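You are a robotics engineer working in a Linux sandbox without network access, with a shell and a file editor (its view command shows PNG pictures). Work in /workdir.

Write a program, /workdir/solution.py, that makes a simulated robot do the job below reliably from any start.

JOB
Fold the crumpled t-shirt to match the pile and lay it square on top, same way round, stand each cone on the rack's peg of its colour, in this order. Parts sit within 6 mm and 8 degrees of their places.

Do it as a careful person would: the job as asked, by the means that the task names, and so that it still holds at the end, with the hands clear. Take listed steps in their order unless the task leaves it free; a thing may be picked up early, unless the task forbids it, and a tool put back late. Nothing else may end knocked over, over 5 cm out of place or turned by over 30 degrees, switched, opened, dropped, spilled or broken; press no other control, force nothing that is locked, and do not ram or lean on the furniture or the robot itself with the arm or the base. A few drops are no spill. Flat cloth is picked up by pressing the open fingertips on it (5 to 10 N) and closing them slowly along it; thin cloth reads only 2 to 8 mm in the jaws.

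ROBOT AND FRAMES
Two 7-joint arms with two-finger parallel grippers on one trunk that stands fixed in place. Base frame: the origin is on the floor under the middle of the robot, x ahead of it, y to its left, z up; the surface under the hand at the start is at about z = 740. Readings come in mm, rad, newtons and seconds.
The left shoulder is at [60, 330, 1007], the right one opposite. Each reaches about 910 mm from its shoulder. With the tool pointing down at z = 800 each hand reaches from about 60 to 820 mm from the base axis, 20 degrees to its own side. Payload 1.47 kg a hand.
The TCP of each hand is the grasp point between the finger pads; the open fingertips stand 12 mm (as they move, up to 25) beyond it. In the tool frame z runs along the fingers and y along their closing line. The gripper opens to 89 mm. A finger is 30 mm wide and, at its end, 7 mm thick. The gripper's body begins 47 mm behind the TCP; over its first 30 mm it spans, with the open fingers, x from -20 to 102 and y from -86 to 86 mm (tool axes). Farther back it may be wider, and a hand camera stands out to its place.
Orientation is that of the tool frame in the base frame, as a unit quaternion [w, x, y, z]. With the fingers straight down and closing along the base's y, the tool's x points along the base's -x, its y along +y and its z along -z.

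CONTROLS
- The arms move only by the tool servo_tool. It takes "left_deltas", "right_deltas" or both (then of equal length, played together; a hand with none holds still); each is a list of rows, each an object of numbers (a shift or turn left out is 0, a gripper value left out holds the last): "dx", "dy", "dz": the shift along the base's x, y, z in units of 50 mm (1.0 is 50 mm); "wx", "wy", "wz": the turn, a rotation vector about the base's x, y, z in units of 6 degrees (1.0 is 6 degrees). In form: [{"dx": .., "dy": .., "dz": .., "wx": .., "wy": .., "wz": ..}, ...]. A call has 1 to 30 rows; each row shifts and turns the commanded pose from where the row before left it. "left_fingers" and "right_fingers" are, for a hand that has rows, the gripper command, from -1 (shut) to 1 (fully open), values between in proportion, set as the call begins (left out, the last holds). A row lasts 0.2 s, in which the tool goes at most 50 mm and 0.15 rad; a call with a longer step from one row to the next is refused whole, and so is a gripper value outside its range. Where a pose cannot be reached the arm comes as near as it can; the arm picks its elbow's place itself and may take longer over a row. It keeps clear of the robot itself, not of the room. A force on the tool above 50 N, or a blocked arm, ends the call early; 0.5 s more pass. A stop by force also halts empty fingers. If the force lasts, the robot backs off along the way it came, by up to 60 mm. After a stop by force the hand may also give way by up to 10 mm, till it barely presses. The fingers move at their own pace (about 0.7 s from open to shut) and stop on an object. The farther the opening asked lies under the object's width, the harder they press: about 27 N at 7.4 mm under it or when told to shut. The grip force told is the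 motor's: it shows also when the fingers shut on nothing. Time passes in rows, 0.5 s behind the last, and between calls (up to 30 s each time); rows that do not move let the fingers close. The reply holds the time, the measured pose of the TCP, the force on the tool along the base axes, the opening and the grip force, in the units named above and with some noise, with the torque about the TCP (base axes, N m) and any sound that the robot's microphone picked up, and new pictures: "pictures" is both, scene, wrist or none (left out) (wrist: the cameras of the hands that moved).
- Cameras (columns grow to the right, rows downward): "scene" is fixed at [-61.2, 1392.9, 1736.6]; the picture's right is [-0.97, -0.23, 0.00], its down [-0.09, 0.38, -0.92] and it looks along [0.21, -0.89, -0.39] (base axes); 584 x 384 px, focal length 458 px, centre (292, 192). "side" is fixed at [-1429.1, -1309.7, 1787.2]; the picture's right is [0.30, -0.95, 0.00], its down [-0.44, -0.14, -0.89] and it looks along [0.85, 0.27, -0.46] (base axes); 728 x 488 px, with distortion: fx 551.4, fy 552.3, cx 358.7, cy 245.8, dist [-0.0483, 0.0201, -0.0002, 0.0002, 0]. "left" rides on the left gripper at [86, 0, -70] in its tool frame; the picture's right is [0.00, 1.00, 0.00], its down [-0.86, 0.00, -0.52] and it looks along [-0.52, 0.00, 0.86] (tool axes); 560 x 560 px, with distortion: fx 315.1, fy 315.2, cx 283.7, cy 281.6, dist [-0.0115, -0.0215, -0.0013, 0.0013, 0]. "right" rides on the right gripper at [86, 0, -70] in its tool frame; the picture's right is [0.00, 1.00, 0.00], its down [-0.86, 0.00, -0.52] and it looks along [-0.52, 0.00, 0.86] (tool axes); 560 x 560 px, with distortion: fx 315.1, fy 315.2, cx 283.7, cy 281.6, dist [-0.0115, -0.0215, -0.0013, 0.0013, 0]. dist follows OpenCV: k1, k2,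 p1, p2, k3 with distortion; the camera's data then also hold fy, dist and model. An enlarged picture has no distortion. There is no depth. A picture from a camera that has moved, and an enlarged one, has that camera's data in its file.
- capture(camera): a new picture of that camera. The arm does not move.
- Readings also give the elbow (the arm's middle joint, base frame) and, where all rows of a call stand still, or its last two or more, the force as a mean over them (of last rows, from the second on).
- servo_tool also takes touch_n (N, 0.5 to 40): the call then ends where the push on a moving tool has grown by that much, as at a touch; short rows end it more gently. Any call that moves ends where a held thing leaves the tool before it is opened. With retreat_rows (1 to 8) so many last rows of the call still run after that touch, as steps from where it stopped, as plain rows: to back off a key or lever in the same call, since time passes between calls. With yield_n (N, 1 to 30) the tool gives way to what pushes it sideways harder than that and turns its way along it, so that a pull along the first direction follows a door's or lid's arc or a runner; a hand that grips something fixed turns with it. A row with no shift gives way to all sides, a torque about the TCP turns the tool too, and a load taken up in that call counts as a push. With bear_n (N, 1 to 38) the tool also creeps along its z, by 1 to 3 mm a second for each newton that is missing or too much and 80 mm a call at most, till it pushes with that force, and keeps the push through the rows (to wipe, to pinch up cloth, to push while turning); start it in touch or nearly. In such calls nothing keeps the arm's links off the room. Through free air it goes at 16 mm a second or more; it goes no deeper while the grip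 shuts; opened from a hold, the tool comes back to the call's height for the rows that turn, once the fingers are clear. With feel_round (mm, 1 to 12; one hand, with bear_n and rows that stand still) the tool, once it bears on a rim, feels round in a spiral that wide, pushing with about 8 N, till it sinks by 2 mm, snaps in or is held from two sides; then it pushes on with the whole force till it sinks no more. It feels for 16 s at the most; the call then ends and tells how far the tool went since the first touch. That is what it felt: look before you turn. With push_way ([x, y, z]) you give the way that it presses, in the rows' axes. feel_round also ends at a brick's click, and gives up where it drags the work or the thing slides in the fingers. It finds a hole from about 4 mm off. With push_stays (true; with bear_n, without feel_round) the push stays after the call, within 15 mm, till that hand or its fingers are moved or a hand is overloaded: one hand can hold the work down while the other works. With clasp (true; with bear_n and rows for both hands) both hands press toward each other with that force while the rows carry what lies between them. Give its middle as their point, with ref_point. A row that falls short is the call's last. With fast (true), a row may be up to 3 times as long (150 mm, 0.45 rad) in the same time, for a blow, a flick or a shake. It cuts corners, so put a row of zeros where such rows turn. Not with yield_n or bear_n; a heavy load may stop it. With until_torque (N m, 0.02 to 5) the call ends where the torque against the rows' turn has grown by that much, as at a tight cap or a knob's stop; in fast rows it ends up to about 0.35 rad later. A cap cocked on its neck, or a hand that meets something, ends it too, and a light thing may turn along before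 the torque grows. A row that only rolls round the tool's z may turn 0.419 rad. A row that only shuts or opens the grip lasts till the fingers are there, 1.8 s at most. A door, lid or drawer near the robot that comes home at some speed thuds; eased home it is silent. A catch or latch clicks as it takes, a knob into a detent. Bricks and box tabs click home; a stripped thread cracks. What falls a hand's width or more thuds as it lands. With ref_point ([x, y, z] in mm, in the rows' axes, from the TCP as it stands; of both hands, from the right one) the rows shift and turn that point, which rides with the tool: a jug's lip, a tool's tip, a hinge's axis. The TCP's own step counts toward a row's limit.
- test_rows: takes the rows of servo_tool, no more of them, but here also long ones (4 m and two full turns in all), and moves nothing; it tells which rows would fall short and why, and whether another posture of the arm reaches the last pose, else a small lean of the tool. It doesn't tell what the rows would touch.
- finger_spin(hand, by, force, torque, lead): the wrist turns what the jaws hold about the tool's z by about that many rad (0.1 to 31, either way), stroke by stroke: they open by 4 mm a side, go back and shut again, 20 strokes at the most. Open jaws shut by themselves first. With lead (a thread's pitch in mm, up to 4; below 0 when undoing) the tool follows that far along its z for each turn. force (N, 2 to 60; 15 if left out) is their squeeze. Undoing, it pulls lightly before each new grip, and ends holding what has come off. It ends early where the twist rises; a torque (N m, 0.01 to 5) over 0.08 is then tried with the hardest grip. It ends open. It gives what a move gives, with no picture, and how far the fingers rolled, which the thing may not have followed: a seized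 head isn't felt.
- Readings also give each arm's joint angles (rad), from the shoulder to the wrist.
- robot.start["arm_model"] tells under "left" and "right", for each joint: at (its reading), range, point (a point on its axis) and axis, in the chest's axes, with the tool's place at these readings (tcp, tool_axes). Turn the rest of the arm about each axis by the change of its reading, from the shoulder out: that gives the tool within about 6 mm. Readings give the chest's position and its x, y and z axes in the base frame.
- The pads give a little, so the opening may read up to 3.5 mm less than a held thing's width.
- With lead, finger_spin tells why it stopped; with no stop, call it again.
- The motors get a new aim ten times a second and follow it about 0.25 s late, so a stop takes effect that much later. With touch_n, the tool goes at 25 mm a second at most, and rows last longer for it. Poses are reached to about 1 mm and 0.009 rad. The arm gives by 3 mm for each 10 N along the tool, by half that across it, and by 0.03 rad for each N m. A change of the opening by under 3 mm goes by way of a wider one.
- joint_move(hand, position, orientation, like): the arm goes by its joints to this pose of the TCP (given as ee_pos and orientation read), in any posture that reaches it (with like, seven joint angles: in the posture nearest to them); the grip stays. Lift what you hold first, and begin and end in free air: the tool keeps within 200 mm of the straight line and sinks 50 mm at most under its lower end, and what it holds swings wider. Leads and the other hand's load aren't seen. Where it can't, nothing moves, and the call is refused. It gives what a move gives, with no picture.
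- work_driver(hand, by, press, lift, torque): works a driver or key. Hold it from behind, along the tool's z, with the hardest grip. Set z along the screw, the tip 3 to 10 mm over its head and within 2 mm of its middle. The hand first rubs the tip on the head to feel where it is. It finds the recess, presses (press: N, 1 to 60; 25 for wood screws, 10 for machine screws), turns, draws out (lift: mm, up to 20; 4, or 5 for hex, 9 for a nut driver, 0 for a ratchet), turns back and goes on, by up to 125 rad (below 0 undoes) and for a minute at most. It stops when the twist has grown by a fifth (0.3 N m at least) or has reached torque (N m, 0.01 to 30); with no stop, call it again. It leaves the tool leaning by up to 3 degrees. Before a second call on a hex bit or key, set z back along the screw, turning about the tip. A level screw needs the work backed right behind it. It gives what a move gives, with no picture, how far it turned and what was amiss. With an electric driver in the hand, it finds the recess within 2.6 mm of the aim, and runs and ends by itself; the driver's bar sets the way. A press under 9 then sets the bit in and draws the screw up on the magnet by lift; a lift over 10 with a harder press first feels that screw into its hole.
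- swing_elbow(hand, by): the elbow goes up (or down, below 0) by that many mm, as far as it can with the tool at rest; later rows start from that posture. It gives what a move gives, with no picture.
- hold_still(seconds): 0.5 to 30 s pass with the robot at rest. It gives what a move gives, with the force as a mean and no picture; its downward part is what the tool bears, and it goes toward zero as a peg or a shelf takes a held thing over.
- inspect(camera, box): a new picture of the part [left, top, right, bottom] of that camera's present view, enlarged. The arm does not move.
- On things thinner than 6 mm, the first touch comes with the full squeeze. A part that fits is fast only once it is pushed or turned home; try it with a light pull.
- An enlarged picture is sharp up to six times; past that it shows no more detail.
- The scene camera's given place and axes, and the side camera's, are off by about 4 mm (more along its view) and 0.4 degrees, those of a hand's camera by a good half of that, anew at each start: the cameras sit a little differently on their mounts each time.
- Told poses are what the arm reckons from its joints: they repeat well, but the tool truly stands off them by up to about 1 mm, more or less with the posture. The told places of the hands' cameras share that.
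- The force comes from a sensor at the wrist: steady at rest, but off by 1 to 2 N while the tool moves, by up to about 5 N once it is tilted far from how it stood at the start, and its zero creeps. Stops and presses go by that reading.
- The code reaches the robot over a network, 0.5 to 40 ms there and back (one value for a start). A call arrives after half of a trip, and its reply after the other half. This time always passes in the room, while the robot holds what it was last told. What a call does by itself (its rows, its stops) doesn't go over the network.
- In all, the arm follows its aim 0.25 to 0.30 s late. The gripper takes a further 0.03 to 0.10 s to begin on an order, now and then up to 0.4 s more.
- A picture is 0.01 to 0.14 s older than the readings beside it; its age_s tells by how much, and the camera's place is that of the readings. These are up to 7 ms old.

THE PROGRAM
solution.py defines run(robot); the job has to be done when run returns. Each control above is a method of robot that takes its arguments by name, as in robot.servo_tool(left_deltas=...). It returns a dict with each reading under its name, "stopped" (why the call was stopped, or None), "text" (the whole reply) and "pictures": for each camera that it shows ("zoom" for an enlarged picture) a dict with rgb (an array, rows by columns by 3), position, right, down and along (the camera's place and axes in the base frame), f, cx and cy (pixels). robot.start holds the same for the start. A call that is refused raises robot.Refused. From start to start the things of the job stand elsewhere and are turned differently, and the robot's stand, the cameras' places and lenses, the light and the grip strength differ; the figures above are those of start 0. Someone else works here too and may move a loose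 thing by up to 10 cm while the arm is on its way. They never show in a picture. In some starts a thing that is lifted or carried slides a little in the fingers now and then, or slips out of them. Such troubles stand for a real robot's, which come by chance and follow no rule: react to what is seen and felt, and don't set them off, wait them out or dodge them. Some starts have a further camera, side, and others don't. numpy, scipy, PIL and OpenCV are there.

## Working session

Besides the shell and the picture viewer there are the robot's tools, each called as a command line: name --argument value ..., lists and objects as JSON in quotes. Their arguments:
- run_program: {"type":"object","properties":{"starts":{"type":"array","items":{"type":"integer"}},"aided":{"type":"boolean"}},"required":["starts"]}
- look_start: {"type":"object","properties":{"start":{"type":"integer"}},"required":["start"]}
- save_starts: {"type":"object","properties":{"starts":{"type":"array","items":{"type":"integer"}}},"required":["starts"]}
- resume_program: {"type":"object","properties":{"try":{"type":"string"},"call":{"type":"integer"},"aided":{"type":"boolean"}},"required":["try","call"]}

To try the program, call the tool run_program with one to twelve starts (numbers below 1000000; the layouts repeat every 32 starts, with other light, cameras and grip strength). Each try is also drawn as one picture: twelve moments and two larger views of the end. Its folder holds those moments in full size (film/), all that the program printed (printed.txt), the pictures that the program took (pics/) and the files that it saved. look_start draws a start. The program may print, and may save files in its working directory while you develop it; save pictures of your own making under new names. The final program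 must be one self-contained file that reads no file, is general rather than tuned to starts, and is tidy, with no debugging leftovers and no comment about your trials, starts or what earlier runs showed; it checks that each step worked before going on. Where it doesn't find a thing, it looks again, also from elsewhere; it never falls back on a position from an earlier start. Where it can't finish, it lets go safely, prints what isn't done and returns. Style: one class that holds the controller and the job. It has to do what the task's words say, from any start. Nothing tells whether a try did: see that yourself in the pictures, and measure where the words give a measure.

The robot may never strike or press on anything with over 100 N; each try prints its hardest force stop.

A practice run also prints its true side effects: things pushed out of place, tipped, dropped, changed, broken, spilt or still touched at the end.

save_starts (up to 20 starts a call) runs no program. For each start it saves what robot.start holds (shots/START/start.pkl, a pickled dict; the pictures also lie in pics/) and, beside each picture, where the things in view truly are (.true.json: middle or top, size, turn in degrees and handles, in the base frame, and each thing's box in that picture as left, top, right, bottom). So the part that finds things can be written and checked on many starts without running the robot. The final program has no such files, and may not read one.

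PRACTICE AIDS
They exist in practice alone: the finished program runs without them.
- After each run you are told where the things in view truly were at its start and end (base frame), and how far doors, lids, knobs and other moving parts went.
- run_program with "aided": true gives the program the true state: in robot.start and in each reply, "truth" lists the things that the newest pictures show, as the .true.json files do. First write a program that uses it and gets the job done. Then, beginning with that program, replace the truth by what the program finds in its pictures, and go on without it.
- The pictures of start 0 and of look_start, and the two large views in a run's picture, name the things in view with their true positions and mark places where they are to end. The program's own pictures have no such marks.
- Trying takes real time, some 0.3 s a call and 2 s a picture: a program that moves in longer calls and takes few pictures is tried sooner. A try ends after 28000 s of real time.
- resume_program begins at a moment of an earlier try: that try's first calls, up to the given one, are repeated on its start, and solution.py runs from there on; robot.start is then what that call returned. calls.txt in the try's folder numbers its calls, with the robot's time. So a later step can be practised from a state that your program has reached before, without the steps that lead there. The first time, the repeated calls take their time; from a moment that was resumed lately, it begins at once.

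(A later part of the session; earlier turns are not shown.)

run_program --starts '[101,104,105,107,110,118,124,113,126,108,120,109]' --aided true

```text
start 101: the program ran to its end; ended at 574 s after 326 calls; force stops 0; side effects: none; picture: runs/023_start101/film.png
truly, at the start (base frame, mm): teal t-shirt middle [800.0, 443.0, 772.0], its own corners (two of the hem, then the upper outer ends) [[725.0, 469.0, 741.0], [795.0, 449.0, 741.0], [808.0, 333.0, 741.0], [778.0, 535.0, 741.0]], the middle of its top edge [869.0, 390.0, 745.0], 20% lying open; peg rack middle [648.0, -407.0, 768.0], turned -60.0 degrees; batch thread cone middle [333.0, -414.0, 785.0], turned -138.0 degrees; batch thread cone middle [376.0, -494.0, 786.0], turned 14.0 degrees; batch thread cone middle [492.0, -535.0, 782.0], turned 59.0 degrees; batch thread cone middle [427.0, -226.0, 782.0], turned -31.0 degrees; batch thread cone middle [478.0, -426.0, 788.0], turned -12.0 degrees; thread board middle [417.0, -375.0, 743.0], turned -90.0 degrees; folded teal t-shirt middle [481.0, 430.0, 798.0], turned -87.0 degrees; folded teal t-shirt middle [487.0, 426.0, 777.0], turned -86.0 degrees
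truly, at the end (base frame, mm): teal t-shirt middle [476.0, 429.0, 822.0], its own corners (two of the hem, then the upper outer ends) [[566.0, 451.0, 835.0], [576.0, 392.0, 820.0], [486.0, 401.0, 813.0], [460.0, 423.0, 821.0]], the middle of its top edge [579.0, 440.0, 830.0], 26% lying open; peg rack middle [648.0, -407.0, 768.0], turned -60.0 degrees; batch thread cone middle [640.0, -329.0, 798.0], turned -160.0 degrees; batch thread cone middle [676.0, -391.0, 798.0], turned 12.0 degrees; batch thread cone middle [712.0, -454.0, 798.0], turned 41.0 degrees; batch thread cone middle [603.0, -392.0, 798.0], turned -25.0 degrees; batch thread cone middle [637.0, -454.0, 798.0], turned 57.0 degrees; folded teal t-shirt middle [481.0, 430.0, 798.0], turned -87.0 degrees; elastic spindle middle [487.0, -740.0, 768.0], turned -90.0 degrees; folded teal t-shirt middle [487.0, 426.0, 777.0], turned -86.0 degrees; folded teal t-shirt middle [485.0, 431.0, 756.0], turned -88.0 degrees; t-shirt board middle [485.0, 429.0, 743.0], turned -87.0 degrees; thread board middle [417.0, -375.0, 743.0], turned -90.0 degrees
the cloth got away
the cloth got away

start 104: the program ran to its end; ended at 687 s after 360 calls; force stops 1, the hardest at 50 N; side effects: none; picture: runs/023_start104/film.png
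truly, at the start (base frame, mm): teal t-shirt middle [753.0, 407.0, 772.0], its own corners (two of the hem, then the upper outer ends) [[674.0, 396.0, 741.0], [746.0, 410.0, 741.0], [810.0, 312.0, 741.0], [693.0, 479.0, 741.0]], the middle of its top edge [838.0, 391.0, 745.0], 21% lying open; peg rack middle [670.0, -506.0, 768.0], turned -32.0 degrees; batch thread cone middle [465.0, -563.0, 782.0], turned 157.0 degrees; batch thread cone middle [392.0, -324.0, 788.0], turned -170.0 degrees; batch thread cone middle [438.0, -638.0, 782.0], turned 70.0 degrees; batch thread cone middle [527.0, -347.0, 782.0], turned -80.0 degrees; batch thread cone middle [369.0, -388.0, 788.0], turned 83.0 degrees; folded teal t-shirt middle [457.0, 350.0, 798.0], turned -92.0 degrees; folded teal t-shirt middle [460.0, 342.0, 777.0], turned -91.0 degrees; folded teal t-shirt middle [461.0, 350.0, 756.0], turned -94.0 degrees; thread board middle [417.0, -425.0, 743.0], turned -90.0 degrees; t-shirt board middle [461.0, 349.0, 743.0], turned -92.0 degrees
truly, at the end (base frame, mm): teal t-shirt middle [643.0, 58.0, 748.0], its own corners (two of the hem, then the upper outer ends) [[731.0, -201.0, 742.0], [560.0, -30.0, 742.0], [722.0, 256.0, 748.0], [455.0, -18.0, 748.0]], the middle of its top edge [578.0, 212.0, 742.0], 64% lying open; peg rack middle [670.0, -506.0, 768.0], turned -32.0 degrees; batch thread cone middle [626.0, -442.0, 798.0], turned -160.0 degrees; batch thread cone middle [686.0, -482.0, 799.0], turned -144.0 degrees; batch thread cone middle [748.0, -516.0, 798.0], turned 71.0 degrees; batch thread cone middle [622.0, -515.0, 798.0], turned -80.0 degrees; batch thread cone middle [686.0, -553.0, 798.0], turned 57.0 degrees; thread board middle [417.0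, -425.0, 743.0], turned -90.0 degrees; elastic spindle middle [487.0, -790.0, 768.0], turned -90.0 degrees; folded teal t-shirt middle [457.0, 350.0, 798.0], turned -92.0 degrees
truly, parts that move: mailer front wall turns from 90 (shut) to 0 (open) degrees: 0 at the start, 0 to 0 on the way, 0 at the end
the cloth got away
Not done: the t-shirt does not lie neatly folded on the pile.

start 105: the program ran to its end; ended at 515 s after 305 calls; force stops 0; side effects: none; picture: runs/023_start105/film.png
truly, at the start (base frame, mm): teal t-shirt middle [648.0, 185.0, 772.0], its own corners (two of the hem, then the upper outer ends) [[569.0, 180.0, 741.0], [641.0, 188.0, 741.0], [697.0, 86.0, 741.0], [594.0, 262.0, 741.0]], the middle of its top edge [732.0, 161.0, 745.0], 20% lying open; peg rack middle [543.0, -518.0, 768.0], turned -130.0 degrees; batch thread cone middle [300.0, -502.0, 785.0], turned 106.0 degrees; batch thread cone middle [387.0, -506.0, 786.0], turned 4.0 degrees; batch thread cone middle [436.0, -683.0, 782.0], turned -24.0 degrees; batch thread cone middle [470.0, -840.0, 782.0], turned 116.0 degrees; batch thread cone middle [218.0, -605.0, 782.0], turned 12.0 degrees; folded teal t-shirt middle [369.0, 164.0, 798.0], turned -85.0 degrees; folded teal t-shirt middle [376.0, 162.0, 777.0], turned -84.0 degrees; folded teal t-shirt middle [374.0, 165.0, 756.0], turned -86.0 degrees; t-shirt board middle [374.0, 163.0, 743.0], turned -85.0 degrees; thread board middle [317.0, -625.0, 743.0], turned -90.0 degrees
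truly, at the end (base frame, mm): teal t-shirt middle [357.0, 172.0, 824.0], its own corners (two of the hem, then the upper outer ends) [[419.0, 225.0, 815.0], [431.0, 129.0, 825.0], [325.0, 100.0, 827.0], [401.0, 212.0, 818.0]], the middle of its top edge [476.0, 169.0, 810.0], 30% lying open; peg rack middle [543.0, -518.0, 768.0], turned -130.0 degrees; batch thread cone middle [615.0, -481.0, 798.0], turned 102.0 degrees; batch thread cone middle [568.0, -537.0, 798.0], turned -2.0 degrees; batch thread cone middle [523.0, -593.0, 798.0], turned -41.0 degrees; batch thread cone middle [542.0, -468.0, 798.0], turned 117.0 degrees; batch thread cone middle [496.0, -524.0, 798.0], turned 12.0 degrees; thread board middle [317.0, -625.0, 743.0], turned -90.0 degrees
Not done: the t-shirt does not lie neatly folded on the pile.

start 107: the program ran to its end; ended at 491 s after 284 calls; force stops 0; side effects: none; picture: runs/023_start107/film.png
truly, at the start (base frame, mm): teal t-shirt middle [663.0, 536.0, 772.0], its own corners (two of the hem, then the upper outer ends) [[592.0, 500.0, 741.0], [655.0, 537.0, 741.0], [747.0, 465.0, 741.0], [582.0, 585.0, 741.0]], the middle of its top edge [749.0, 548.0, 745.0], 20% lying open; peg rack middle [527.0, -266.0, 768.0], turned -71.0 degrees; batch thread cone middle [343.0, -164.0, 782.0], turned -12.0 degrees; batch thread cone middle [306.0, -300.0, 788.0], turned 66.0 degrees; batch thread cone middle [264.0, -227.0, 788.0], turned -23.0 degrees; batch thread cone middle [516.0, -479.0, 782.0], turned -173.0 degrees; batch thread cone middle [442.0, -450.0, 782.0], turned 100.0 degrees; thread board middle [317.0, -325.0, 743.0], turned -90.0 degrees; folded teal t-shirt middle [350.0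, 471.0, 798.0], turned -93.0 degrees; folded teal t-shirt middle [354.0, 463.0, 777.0], turned -92.0 degrees; folded teal t-shirt middle [355.0, 471.0, 756.0], turned -94.0 degrees; t-shirt board middle [355.0, 470.0, 743.0], turned -93.0 degrees
truly, at the end (base frame, mm): teal t-shirt middle [345.0, 474.0, 824.0], its own corners (two of the hem, then the upper outer ends) [[423.0, 479.0, 814.0], [423.0, 435.0, 815.0], [393.0, 424.0, 819.0], [368.0, 531.0, 825.0]], the middle of its top edge [460.0, 482.0, 810.0], 28% lying open; peg rack middle [527.0, -266.0, 768.0], turned -71.0 degrees; batch thread cone middle [533.0, -188.0, 798.0], turned 49.0 degrees; batch thread cone middle [558.0, -256.0, 798.0], turned 66.0 degrees; batch thread cone middle [583.0, -324.0, 798.0], turned -49.0 degrees; batch thread cone middle [485.0, -243.0, 798.0], turned 161.0 degrees; batch thread cone middle [508.0, -310.0, 798.0], turned 100.0 degrees; folded teal t-shirt middle [350.0, 471.0, 798.0], turned -93.0 degrees; folded teal t-shirt middle [354.0, 463.0, 777.0], turned -92.0 degrees; elastic spindle middle [387.0, -690.0, 768.0], turned -90.0 degrees; folded teal t-shirt middle [355.0, 471.0, 756.0], turned -94.0 degrees; t-shirt board middle [355.0, 470.0, 743.0], turned -93.0 degrees; hemmed pair of shorts middle [582.0, -625.0, 771.0], its own corners (two of the hem, then the upper outer ends) [[567.0, -607.0, 741.0], [569.0, -689.0, 741.0], [633.0, -685.0, 743.0], [634.0, -564.0, 742.0]], the middle of its top edge [644.0, -623.0, 741.0], 16% lying open

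start 110: the program ran to its end; ended at 536 s after 309 calls; force stops 0; side effects: none; picture: runs/023_start110/film.png
truly, at the start (base frame, mm): teal t-shirt middle [713.0, 476.0, 772.0], its own corners (two of the hem, then the upper outer ends) [[636.0, 495.0, 741.0], [708.0, 482.0, 741.0], [732.0, 367.0, 741.0], [684.0, 566.0, 741.0]], the middle of its top edge [787.0, 430.0, 745.0], 20% lying open; peg rack middle [603.0, -389.0, 768.0], turned 113.0 degrees; batch thread cone middle [303.0, -245.0, 786.0], turned -120.0 degrees; batch thread cone middle [295.0, -506.0, 782.0], turned 18.0 degrees; batch thread cone middle [305.0, -402.0, 786.0], turned -86.0 degrees; batch thread cone middle [410.0, -534.0, 782.0], turned -93.0 degrees; batch thread cone middle [451.0, -408.0, 788.0], turned 170.0 degrees; elastic spindle middle [437.0, -740.0, 768.0], turned -90.0 degrees; folded teal t-shirt middle [420.0, 408.0, 798.0], turned -80.0 degrees; folded teal t-shirt middle [427.0, 407.0, 777.0], turned -79.0 degrees
truly, at the end (base frame, mm): teal t-shirt middle [409.0, 407.0, 823.0], its own corners (two of the hem, then the upper outer ends) [[493.0, 462.0, 818.0], [492.0, 405.0, 818.0], [393.0, 340.0, 829.0], [441.0, 482.0, 819.0]], the middle of its top edge [517.0, 409.0, 818.0], 28% lying open; peg rack middle [603.0, -389.0, 768.0], turned 113.0 degrees; batch thread cone middle [602.0, -468.0, 798.0], turned -113.0 degrees; batch thread cone middle [572.0, -400.0, 798.0], turned 0.0 degrees; batch thread cone middle [546.0, -335.0, 798.0], turned -80.0 degrees; batch thread cone middle [645.0, -409.0, 798.0], turned -93.0 degrees; batch thread cone middle [619.0, -343.0, 798.0], turned 161.0 degrees; folded teal t-shirt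 middle [420.0, 408.0, 798.0], turned -80.0 degrees; elastic spindle middle [437.0, -740.0, 768.0], turned -90.0 degrees; folded teal t-shirt middle [427.0, 407.0, 777.0], turned -79.0 degrees; folded teal t-shirt middle [425.0, 409.0, 756.0], turned -82.0 degrees; t-shirt board middle [425.0, 407.0, 743.0], turned -80.0 degrees

start 118: the program ran to its end; ended at 486 s after 275 calls; force stops 0; side effects: none; picture: runs/023_start118/film.png
truly, at the start (base frame, mm): teal t-shirt middle [745.0, 364.0, 772.0], its own corners (two of the hem, then the upper outer ends) [[666.0, 368.0, 741.0], [738.0, 369.0, 741.0], [784.0, 261.0, 741.0], [698.0, 446.0, 741.0]], the middle of its top edge [826.0, 333.0, 745.0], 20% lying open; peg rack middle [616.0, -372.0, 768.0], turned -124.0 degrees; batch thread cone middle [372.0, -322.0, 782.0], turned 53.0 degrees; batch thread cone middle [365.0, -469.0, 788.0], turned -110.0 degrees; batch thread cone middle [349.0, -401.0, 788.0], turned 60.0 degrees; batch thread cone middle [273.0, -538.0, 782.0], turned -80.0 degrees; batch thread cone middle [487.0, -660.0, 782.0], turned -104.0 degrees; thread board middle [367.0, -475.0, 743.0], turned -90.0 degrees; folded teal t-shirt middle [417.0, 324.0, 798.0], turned -104.0 degrees; folded teal t-shirt middle [418.0, 311.0, 777.0], turned -103.0 degrees; folded teal t-shirt middle [422.0, 323.0, 756.0], turned -105.0 degrees; t-shirt board middle [421.0, 322.0, 743.0], turned -104.0 degrees
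truly, at the end (base frame, mm): teal t-shirt middle [412.0, 327.0, 823.0], its own corners (two of the hem, then the upper outer ends) [[528.0, 390.0, 827.0], [493.0, 259.0, 824.0], [406.0, 304.0, 820.0], [389.0, 411.0, 820.0]], the middle of its top edge [520.0, 296.0, 812.0], 27% lying open; peg rack middle [616.0, -372.0, 768.0], turned -124.0 degrees; batch thread cone middle [683.0, -332.0, 798.0], turned 44.0 degrees; batch thread cone middle [644.0, -389.0, 798.0], turned -77.0 degrees; batch thread cone middle [602.0, -451.0, 798.0], turned 127.0 degrees; batch thread cone middle [610.0, -326.0, 798.0], turned -80.0 degrees; batch thread cone middle [571.0, -386.0, 798.0], turned -94.0 degrees; thread board middle [367.0, -475.0, 743.0], turned -90.0 degrees; elastic spindle middle [437.0, -840.0, 768.0], turned -90.0 degrees; folded teal t-shirt middle [417.0, 324.0, 798.0], turned -104.0 degrees

start 124: the program ran to its end; ended at 542 s after 317 calls; force stops 0; side effects: none; picture: runs/023_start124/film.png
truly, at the start (base frame, mm): teal t-shirt middle [706.0, 592.0, 772.0], its own corners (two of the hem, then the upper outer ends) [[631.0, 568.0, 741.0], [699.0, 594.0, 741.0], [779.0, 509.0, 741.0], [634.0, 653.0, 741.0]], the middle of its top edge [793.0, 591.0, 745.0], 21% lying open; peg rack middle [607.0, -251.0, 768.0], turned -154.0 degrees; batch thread cone middle [348.0, -216.0, 788.0], turned 84.0 degrees; batch thread cone middle [262.0, -357.0, 782.0], turned -76.0 degrees; batch thread cone middle [313.0, -85.0, 782.0], turned 167.0 degrees; batch thread cone middle [476.0, -449.0, 782.0], turned -29.0 degrees; batch thread cone middle [493.0, -319.0, 764.0], turned 70.0 degrees; thread board middle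 [373.0, -286.0, 743.0], turned -93.0 degrees; folded teal t-shirt middle [426.0, 508.0, 798.0], turned -85.0 degrees; folded teal t-shirt middle [432.0, 506.0, 777.0], turned -84.0 degrees
truly, at the end (base frame, mm): teal t-shirt middle [414.0, 502.0, 822.0], its own corners (two of the hem, then the upper outer ends) [[503.0, 530.0, 818.0], [507.0, 471.0, 817.0], [466.0, 447.0, 817.0], [426.0, 509.0, 813.0]], the middle of its top edge [519.0, 520.0, 810.0], 27% lying open; peg rack middle [608.0, -251.0, 768.0], turned -154.0 degrees; batch thread cone middle [686.0, -248.0, 798.0], turned 83.0 degrees; batch thread cone middle [621.0, -279.0, 798.0], turned -76.0 degrees; batch thread cone middle [556.0, -311.0, 798.0], turned 168.0 degrees; batch thread cone middle [625.0, -206.0, 798.0], turned -73.0 degrees; batch thread cone middle [561.0, -237.0, 798.0], turned 92.0 degrees; folded teal t-shirt middle [426.0, 507.0, 798.0], turned -85.0 degrees; folded teal t-shirt middle [432.0, 506.0, 777.0], turned -84.0 degrees; elastic spindle middle [437.0, -640.0, 768.0], turned -90.0 degrees; folded teal t-shirt middle [430.0, 508.0, 756.0], turned -86.0 degrees; t-shirt board middle [430.0, 507.0, 743.0], turned -85.0 degrees; stock thread cone middle [320.0, -1030.0, 1205.0], turned 90.0 degrees; stock thread cone middle [205.0, -1030.0, 1205.0], turned -170.0 degrees

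start 113: the program ran to its end; ended at 692 s after 379 calls; force stops 0; side effects: none; picture: runs/023_start113/film.png
truly, at the start (base frame, mm): teal t-shirt middle [790.0, 410.0, 772.0], its own corners (two of the hem, then the upper outer ends) [[714.0, 432.0, 741.0], [785.0, 416.0, 741.0], [803.0, 301.0, 741.0], [764.0, 501.0, 741.0]], the middle of its top edge [861.0, 361.0, 745.0], 20% lying open; peg rack middle [676.0, -446.0, 768.0], turned 102.0 degrees; batch thread cone middle [345.0, -484.0, 782.0], turned -6.0 degrees; batch thread cone middle [429.0, -502.0, 788.0], turned -69.0 degrees; batch thread cone middle [547.0, -492.0, 782.0], turned -54.0 degrees; batch thread cone middle [396.0, -268.0, 756.0], turned 175.0 degrees; batch thread cone middle [412.0, -598.0, 782.0], turned -69.0 degrees; thread board middle [433.0, -438.0, 743.0], turned -94.0 degrees; folded teal t-shirt middle [453.0, 357.0, 798.0], turned -90.0 degrees; folded teal t-shirt middle [459.0, 351.0, 777.0], turned -89.0 degrees
truly, at the end (base frame, mm): teal t-shirt middle [659.0, 10.0, 748.0], its own corners (two of the hem, then the upper outer ends) [[700.0, 267.0, 742.0], [553.0, 162.0, 744.0], [572.0, -150.0, 748.0], [566.0, 14.0, 743.0]], the middle of its top edge [675.0, -165.0, 742.0], 65% lying open; peg rack middle [676.0, -446.0, 768.0], turned 102.0 degrees; batch thread cone middle [659.0, -524.0, 798.0], turned -10.0 degrees; batch thread cone middle [643.0, -453.0, 798.0], turned -30.0 degrees; batch thread cone middle [631.0, -383.0, 798.0], turned -56.0 degrees; batch thread cone middle [713.0, -476.0, 798.0], turned 163.0 degrees; batch thread cone middle [700.0, -405.0, 798.0], turned -103.0 degrees; thread board middle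 [433.0, -438.0, 743.0], turned -94.0 degrees; folded teal t-shirt middle [455.0, 366.0, 798.0], turned -91.0 degrees; elastic spindle middle [487.0, -790.0, 768.0], turned -90.0 degrees; folded teal t-shirt middle [460.0, 355.0, 777.0], turned -89.0 degrees
the cloth got away
Not done: the t-shirt does not lie neatly folded on the pile.

start 126: the program ran to its end; ended at 536 s after 290 calls; force stops 0; side effects: none; picture: runs/023_start126/film.png
truly, at the start (base frame, mm): teal t-shirt middle [646.0, 654.0, 772.0], its own corners (two of the hem, then the upper outer ends) [[567.0, 653.0, 741.0], [640.0, 658.0, 741.0], [691.0, 554.0, 741.0], [595.0, 734.0, 741.0]], the middle of its top edge [729.0, 628.0, 745.0], 21% lying open; peg rack middle [554.0, -91.0, 768.0], turned 67.0 degrees; batch thread cone middle [284.0, -105.0, 786.0], turned 166.0 degrees; batch thread cone middle [414.0, -353.0, 782.0], turned -165.0 degrees; batch thread cone middle [324.0, -382.0, 782.0], turned 16.0 degrees; batch thread cone middle [284.0, -223.0, 788.0], turned 174.0 degrees; batch thread cone middle [221.0, -124.0, 782.0], turned 85.0 degrees; thread board middle [317.0, -225.0, 743.0], turned -90.0 degrees; folded teal t-shirt middle [378.0, 578.0, 798.0], turned -85.0 degrees; folded teal t-shirt middle [385.0, 576.0, 777.0], turned -84.0 degrees
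truly, at the end (base frame, mm): teal t-shirt middle [354.0, 574.0, 827.0], its own corners (two of the hem, then the upper outer ends) [[432.0, 591.0, 811.0], [426.0, 525.0, 809.0], [343.0, 527.0, 829.0], [358.0, 614.0, 820.0]], the middle of its top edge [464.0, 585.0, 811.0], 26% lying open; peg rack middle [554.0, -91.0, 768.0], turned 67.0 degrees; batch thread cone middle [497.0, -146.0, 798.0], turned 176.0 degrees; batch thread cone middle [524.0, -80.0, 798.0], turned -166.0 degrees; batch thread cone middle [553.0, -13.0, 798.0], turned 32.0 degrees; batch thread cone middle [571.0, -136.0, 798.0], turned 165.0 degrees; batch thread cone middle [598.0, -70.0, 798.0], turned 93.0 degrees; folded teal t-shirt middle [378.0, 578.0, 798.0], turned -85.0 degrees; folded teal t-shirt middle [385.0, 576.0, 777.0], turned -84.0 degrees; folded teal t-shirt middle [383.0, 579.0, 756.0], turned -86.0 degrees; elastic spindle middle [387.0, -590.0, 768.0], turned -90.0 degrees; t-shirt board middle [383.0, 577.0, 743.0], turned -85.0 degrees; stock thread cone middle [270.0, -980.0, 1205.0], turned 90.0 degrees; stock thread cone middle [155.0, -980.0, 1205.0], turned -170.0 degrees; hemmed pair of shorts middle [581.0, -525.0, 771.0], its own corners (two of the hem, then the upper outer ends) [[567.0, -507.0, 741.0], [569.0, -589.0, 741.0], [633.0, -585.0, 743.0], [634.0, -464.0, 742.0]], the middle of its top edge [644.0, -523.0, 741.0], 16% lying open

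start 108: the program ran to its end; ended at 448 s after 264 calls; force stops 0; side effects: none; picture: runs/023_start108/film.png
truly, at the start (base frame, mm): teal t-shirt middle [725.0, 581.0, 772.0], its own corners (two of the hem, then the upper outer ends) [[650.0, 554.0, 741.0], [718.0, 583.0, 741.0], [800.0, 500.0, 741.0], [651.0, 639.0, 741.0]], the middle of its top edge [812.0, 583.0, 745.0], 21% lying open; peg rack middle [589.0, -339.0, 768.0], turned -1.0 degrees; batch thread cone middle [261.0, -397.0, 782.0], turned -94.0 degrees; batch thread cone middle [323.0, -418.0, 782.0], turned 9.0 degrees; batch thread cone middle [489.0, -499.0, 782.0], turned 85.0 degrees; batch thread cone middle [406.0, -198.0, 788.0], turned -135.0 degrees; batch thread cone middle [578.0, -115.0, 782.0], turned -26.0 degrees; thread board middle [367.0, -275.0, 743.0], turned -90.0 degrees; folded teal t-shirt middle [430.0, 486.0, 798.0], turned -94.0 degrees; folded teal t-shirt middle [433.0, 476.0, 777.0], turned -93.0 degrees; folded teal t-shirt middle [435.0, 486.0, 756.0], turned -95.0 degrees; t-shirt board middle [434.0, 484.0, 743.0], turned -94.0 degrees
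truly, at the end (base frame, mm): teal t-shirt middle [414.0, 484.0, 824.0], its own corners (two of the hem, then the upper outer ends) [[500.0, 503.0, 817.0], [487.0, 459.0, 818.0], [409.0, 448.0, 814.0], [434.0, 516.0, 824.0]], the middle of its top edge [517.0, 476.0, 810.0], 27% lying open; peg rack middle [589.0, -339.0, 768.0], turned -1.0 degrees; batch thread cone middle [516.0, -304.0, 798.0], turned -111.0 degrees; batch thread cone middle [589.0, -306.0, 798.0], turned 10.0 degrees; batch thread cone middle [661.0, -307.0, 798.0], turned 84.0 degrees; batch thread cone middle [554.0, -369.0, 798.0], turned -135.0 degrees; batch thread cone middle [625.0, -370.0, 798.0], turned -18.0 degrees; folded teal t-shirt middle [430.0, 486.0, 798.0], turned -94.0 degrees; folded teal t-shirt middle [433.0, 476.0, 777.0], turned -93.0 degrees; elastic spindle middle [437.0, -640.0, 768.0], turned -90.0 degrees; folded teal t-shirt middle [435.0, 486.0, 756.0], turned -95.0 degrees; t-shirt board middle [434.0, 484.0, 743.0], turned -94.0 degrees; stock thread cone middle [320.0, -1030.0, 1205.0], turned 90.0 degrees; stock thread cone middle [205.0, -1030.0, 1205.0], turned -170.0 degrees

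start 120: the program ran to its end; ended at 678 s after 368 calls; force stops 0; side effects: none; picture: runs/023_start120/film.png
truly, at the start (base frame, mm): teal t-shirt middle [825.0, 309.0, 772.0], its own corners (two of the hem, then the upper outer ends) [[749.0, 333.0, 741.0], [820.0, 315.0, 741.0], [836.0, 199.0, 741.0], [801.0, 400.0, 741.0]], the middle of its top edge [895.0, 258.0, 745.0], 21% lying open; peg rack middle [721.0, -456.0, 768.0], turned -33.0 degrees; batch thread cone middle [366.0, -528.0, 782.0], turned -22.0 degrees; batch thread cone middle [490.0, -534.0, 788.0], turned 26.0 degrees; batch thread cone middle [511.0, -440.0, 788.0], turned -46.0 degrees; batch thread cone middle [589.0, -719.0, 782.0], turned 75.0 degrees; batch thread cone middle [446.0, -362.0, 782.0], turned 117.0 degrees; thread board middle [467.0, -525.0, 743.0], turned -90.0 degrees; folded teal t-shirt middle [494.0, 258.0, 798.0], turned -89.0 degrees; folded teal t-shirt middle [500.0, 253.0, 777.0], turned -87.0 degrees; folded teal t-shirt middle [499.0, 258.0, 756.0], turned -90.0 degrees; t-shirt board middle [498.0, 256.0, 743.0], turned -89.0 degrees
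truly, at the end (base frame, mm): teal t-shirt middle [603.0, -118.0, 756.0], its own corners (two of the hem, then the upper outer ends) [[624.0, -67.0, 746.0], [509.0, -117.0, 751.0], [722.0, -131.0, 741.0], [414.0, -199.0, 741.0]], the middle of its top edge [594.0, -195.0, 742.0], 30% lying open; peg rack middle [721.0, -456.0, 768.0], turned -33.0 degrees; batch thread cone middle [678.0, -389.0, 798.0], turned 12.0 degrees; batch thread cone middle [739.0, -428.0, 798.0], turned 0.0 degrees; batch thread cone middle [800.0, -465.0, 798.0], turned -59.0 degrees; batch thread cone middle [673.0, -463.0, 798.0], turned 76.0 degrees; batch thread cone middle [734.0, -502.0, 798.0], turned 118.0 degrees; thread board middle [467.0, -524.0, 743.0], turned -90.0 degrees
the cloth got away
the cloth got away
the cloth got away
the cloth got away
the cloth got away
the cloth got away
the cloth got away
the cloth got away
Not done: the t-shirt does not lie neatly folded on the pile.

start 109: the program ran to its end; ended at 545 s after 317 calls; force stops 0; side effects: none; picture: runs/023_start109/film.png
truly, at the start (base frame, mm): teal t-shirt middle [691.0, 151.0, 772.0], its own corners (two of the hem, then the upper outer ends) [[613.0, 135.0, 741.0], [684.0, 153.0, 741.0], [753.0, 60.0, 741.0], [626.0, 219.0, 741.0]], the middle of its top edge [777.0, 139.0, 745.0], 21% lying open; peg rack middle [598.0, -675.0, 768.0], turned 176.0 degrees; batch thread cone middle [448.0, -535.0, 786.0], turned 112.0 degrees; batch thread cone middle [370.0, -838.0, 782.0], turned -174.0 degrees; batch thread cone middle [349.0, -487.0, 756.0], turned 7.0 degrees; batch thread cone middle [565.0, -524.0, 782.0], turned 112.0 degrees; batch thread cone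 middle [522.0, -853.0, 782.0], turned 33.0 degrees; folded teal t-shirt middle [417.0, 111.0, 798.0], turned -83.0 degrees; folded teal t-shirt middle [424.0, 110.0, 777.0], turned -82.0 degrees; folded teal t-shirt middle [422.0, 112.0, 756.0], turned -84.0 degrees; t-shirt board middle [422.0, 110.0, 743.0], turned -83.0 degrees; thread board middle [382.0, -656.0, 743.0], turned -90.0 degrees
truly, at the end (base frame, mm): teal t-shirt middle [400.0, 104.0, 823.0], its own corners (two of the hem, then the upper outer ends) [[474.0, 161.0, 813.0], [500.0, 83.0, 816.0], [388.0, 49.0, 820.0], [392.0, 187.0, 824.0]], the middle of its top edge [514.0, 93.0, 811.0], 28% lying open; peg rack middle [598.0, -675.0, 768.0], turned 176.0 degrees; batch thread cone middle [666.0, -711.0, 798.0], turned 112.0 degrees; batch thread cone middle [596.0, -707.0, 798.0], turned -173.0 degrees; batch thread cone middle [524.0, -702.0, 798.0], turned -94.0 degrees; batch thread cone middle [635.0, -646.0, 798.0], turned -152.0 degrees; batch thread cone middle [566.0, -641.0, 798.0], turned 8.0 degrees; thread board middle [382.0, -656.0, 743.0], turned -90.0 degrees
```

```bash
cd /workdir; ls; wc -l src/*.py; cat exp/v15.py; cat exp/e15.py
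```

```text
__pycache__
build.sh
dev
exp
log.txt
pics
runs
shots
solution.py
src
start0
  281 src/10_base.py
   49 src/20_cam.py
  186 src/30_cloth_vision.py
  270 src/40_cloth.py
  178 src/50_cone_vision.py
  295 src/60_cones.py
  143 src/70_job.py
    4 src/90_run.py
 1406 total
PATIENCE = 520.0
def variant(j, var):
    pick = lambda *v: v[var % len(v)]
    if var in (1, 7):   # redo from the half-folded state
        inner = j.fold_up
        def fold_up():
            del j.fold_up
            o = j.find_shirt(); f = j.strip_frame(o)
            j.lay_by_hem(o, *(j.from_frame(f, j.hem_corner(o, f, s), s) for s in (1, -1)))
            return j.fold_sleeves
        j.fold_up = fold_up
    if var in (0, 10):   # one hand lets go while the shirt hangs
        stretch = j.stretch; count = [0]
        def lose(station, span, step, widest):
            count[0] += 1
            if count[0] == (1 if var == 0 else 2) + (99 if var == 10 and widest > 400 else 0) or (var == 10 and widest < 400 and count[0] < 50):
                count[0] = 100
                j.grip({'left': 30.0}, rows=4); j.grip({'left': 0.0}, rows=2); j.carry_both([station(span)])
            return stretch(station, span, step, widest)
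        j.stretch = lose
    hold = pick((66., 19., 30.), (66., 19., 30.), (80., 22., 40.), (80., 22., 40.))
    return dict(SKEW=pick(0.1, 0.0, -0.1), CHEST_FOLD=pick(85., 85., 85., 88., 88., 88.), PAT=pick(1, 0), SHOULDER_HOLD=hold[0], SHOULDER_DEPTH=hold[1], SHOULDER_PINCH=hold[2])
_T = Trouble.__init__
Trouble.__init__ = lambda self, m: (_T(self, m), log('== TROUBLE', m), print(m))[0]
STARTS = {5: [481, 430], 8: [457, 350], 9: [369, 164], 11: [350, 471], 14: [420, 408], 22: [417, 324], 28: [426, 508], 17: [453, 357], 30: [378, 578], 12: [430, 485], 24: [494, 258], 13: [417, 111]}
def side_view(j, name):
    j.travel({'left': reach_pose('left', [j.pile[0][0], j.pile[0][1] - 240, 860], 0.5 * math.pi, (0, 0.45))})
    cv2.imwrite(name + '.png', j.call('capture', camera='left')['pictures']['left']['rgb'][::-1, ::-1, ::-1][100:400, 130:430])
    log('==', name, truth(j) and truth(j)['top_z'])
def boxmarks(frame, u0, u1, half=94):
    return frame[0] + resampled(np.array([[u0, -half], [u0, half], [u1, half], [u1, -half]]), 10) @ np.array([frame[1], across(frame[1])])
N = [0]
def watch(name):
    inner = getattr(Job, name)
    def step(self):
        self.stage = name
        log('-- step', name, 't%.0f' % self.state['time'], dict(self.tries))
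        return inner(self)
    step.__name__ = name
    setattr(Job, name, step)
for _n in ('unravel', 'spread', 'fold_sleeves', 'fold_up', 'stack'): watch(_n)
_find = Job.find_shirt
def _find_dbg(self, *a, **k):
    o = _find(self, *a, **k); N[0] += 1
    name = 's%02d_%s' % (N[0], self.stage)
    if self.stage == 'stack':
        f = self.pack_frame(o); save(self, name, marks=boxmarks(f, -110, 110, 90), centre=f[0], half=170, z=754); log('size', np.ptp(self.in_frame(f, o), axis=0).round())
    elif self.stage == 'fold_up':
        f = self.strip_frame(o); save(self, name, marks=boxmarks(f, 0, 429, 90))
        log('strip', self.edges_at(o, f, np.arange(50, 420, 50)).round().T.tolist(), [self.hem_corner(o, f, s).round().tolist() for s in (1, -1)])
    else:
        save(self, name, centre=centre_of(o), marks=o[self.corners(o)])
    return o
Job.find_shirt = _find_dbg
_stack_in = Job.stack_in
def _stack_dbg(self, p):
    o = _stack_in(self, p); N[0] += 1
    save(self, 's%02d_pile' % N[0], centre=self.pile[0], half=170, z=PILE_TOP + 14, marks=boxmarks(self.pile, -110, 110, 90))
    f = self.in_frame(self.pile, o); log('onpile', f.min(0).round(), f.max(0).round())
    return o
Job.stack_in = _stack_dbg
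_pat = Job.pat_sleeves
def _pat_dbg(self, frame):
    if V['PAT']:
        _pat(self, frame); self.look_at([self.edge + 280, self.lane]); N[0] += 1; save(self, 's%02d_pat' % N[0], marks=boxmarks(frame, 0, 429, 90))
Job.pat_sleeves = _pat_dbg
_shirt = Job.fold_shirt
def _shirt_dbg(self):
    global V
    log('pile', self.pile, self.edge, self.lane, self.wide_lane, self.far_lane)
    var = int(np.argmin([np.linalg.norm(self.pile[0] - p) for p in STARTS.values()]))
    V = variant(self, var); globals().update(V); log('variant', var, V)
    _shirt(self)
    log('shirt_done', self.shirt_done); side_view(self, 'z_side')
Job.fold_shirt = _shirt_dbg
def run(robot):
    Job(robot).do()
```

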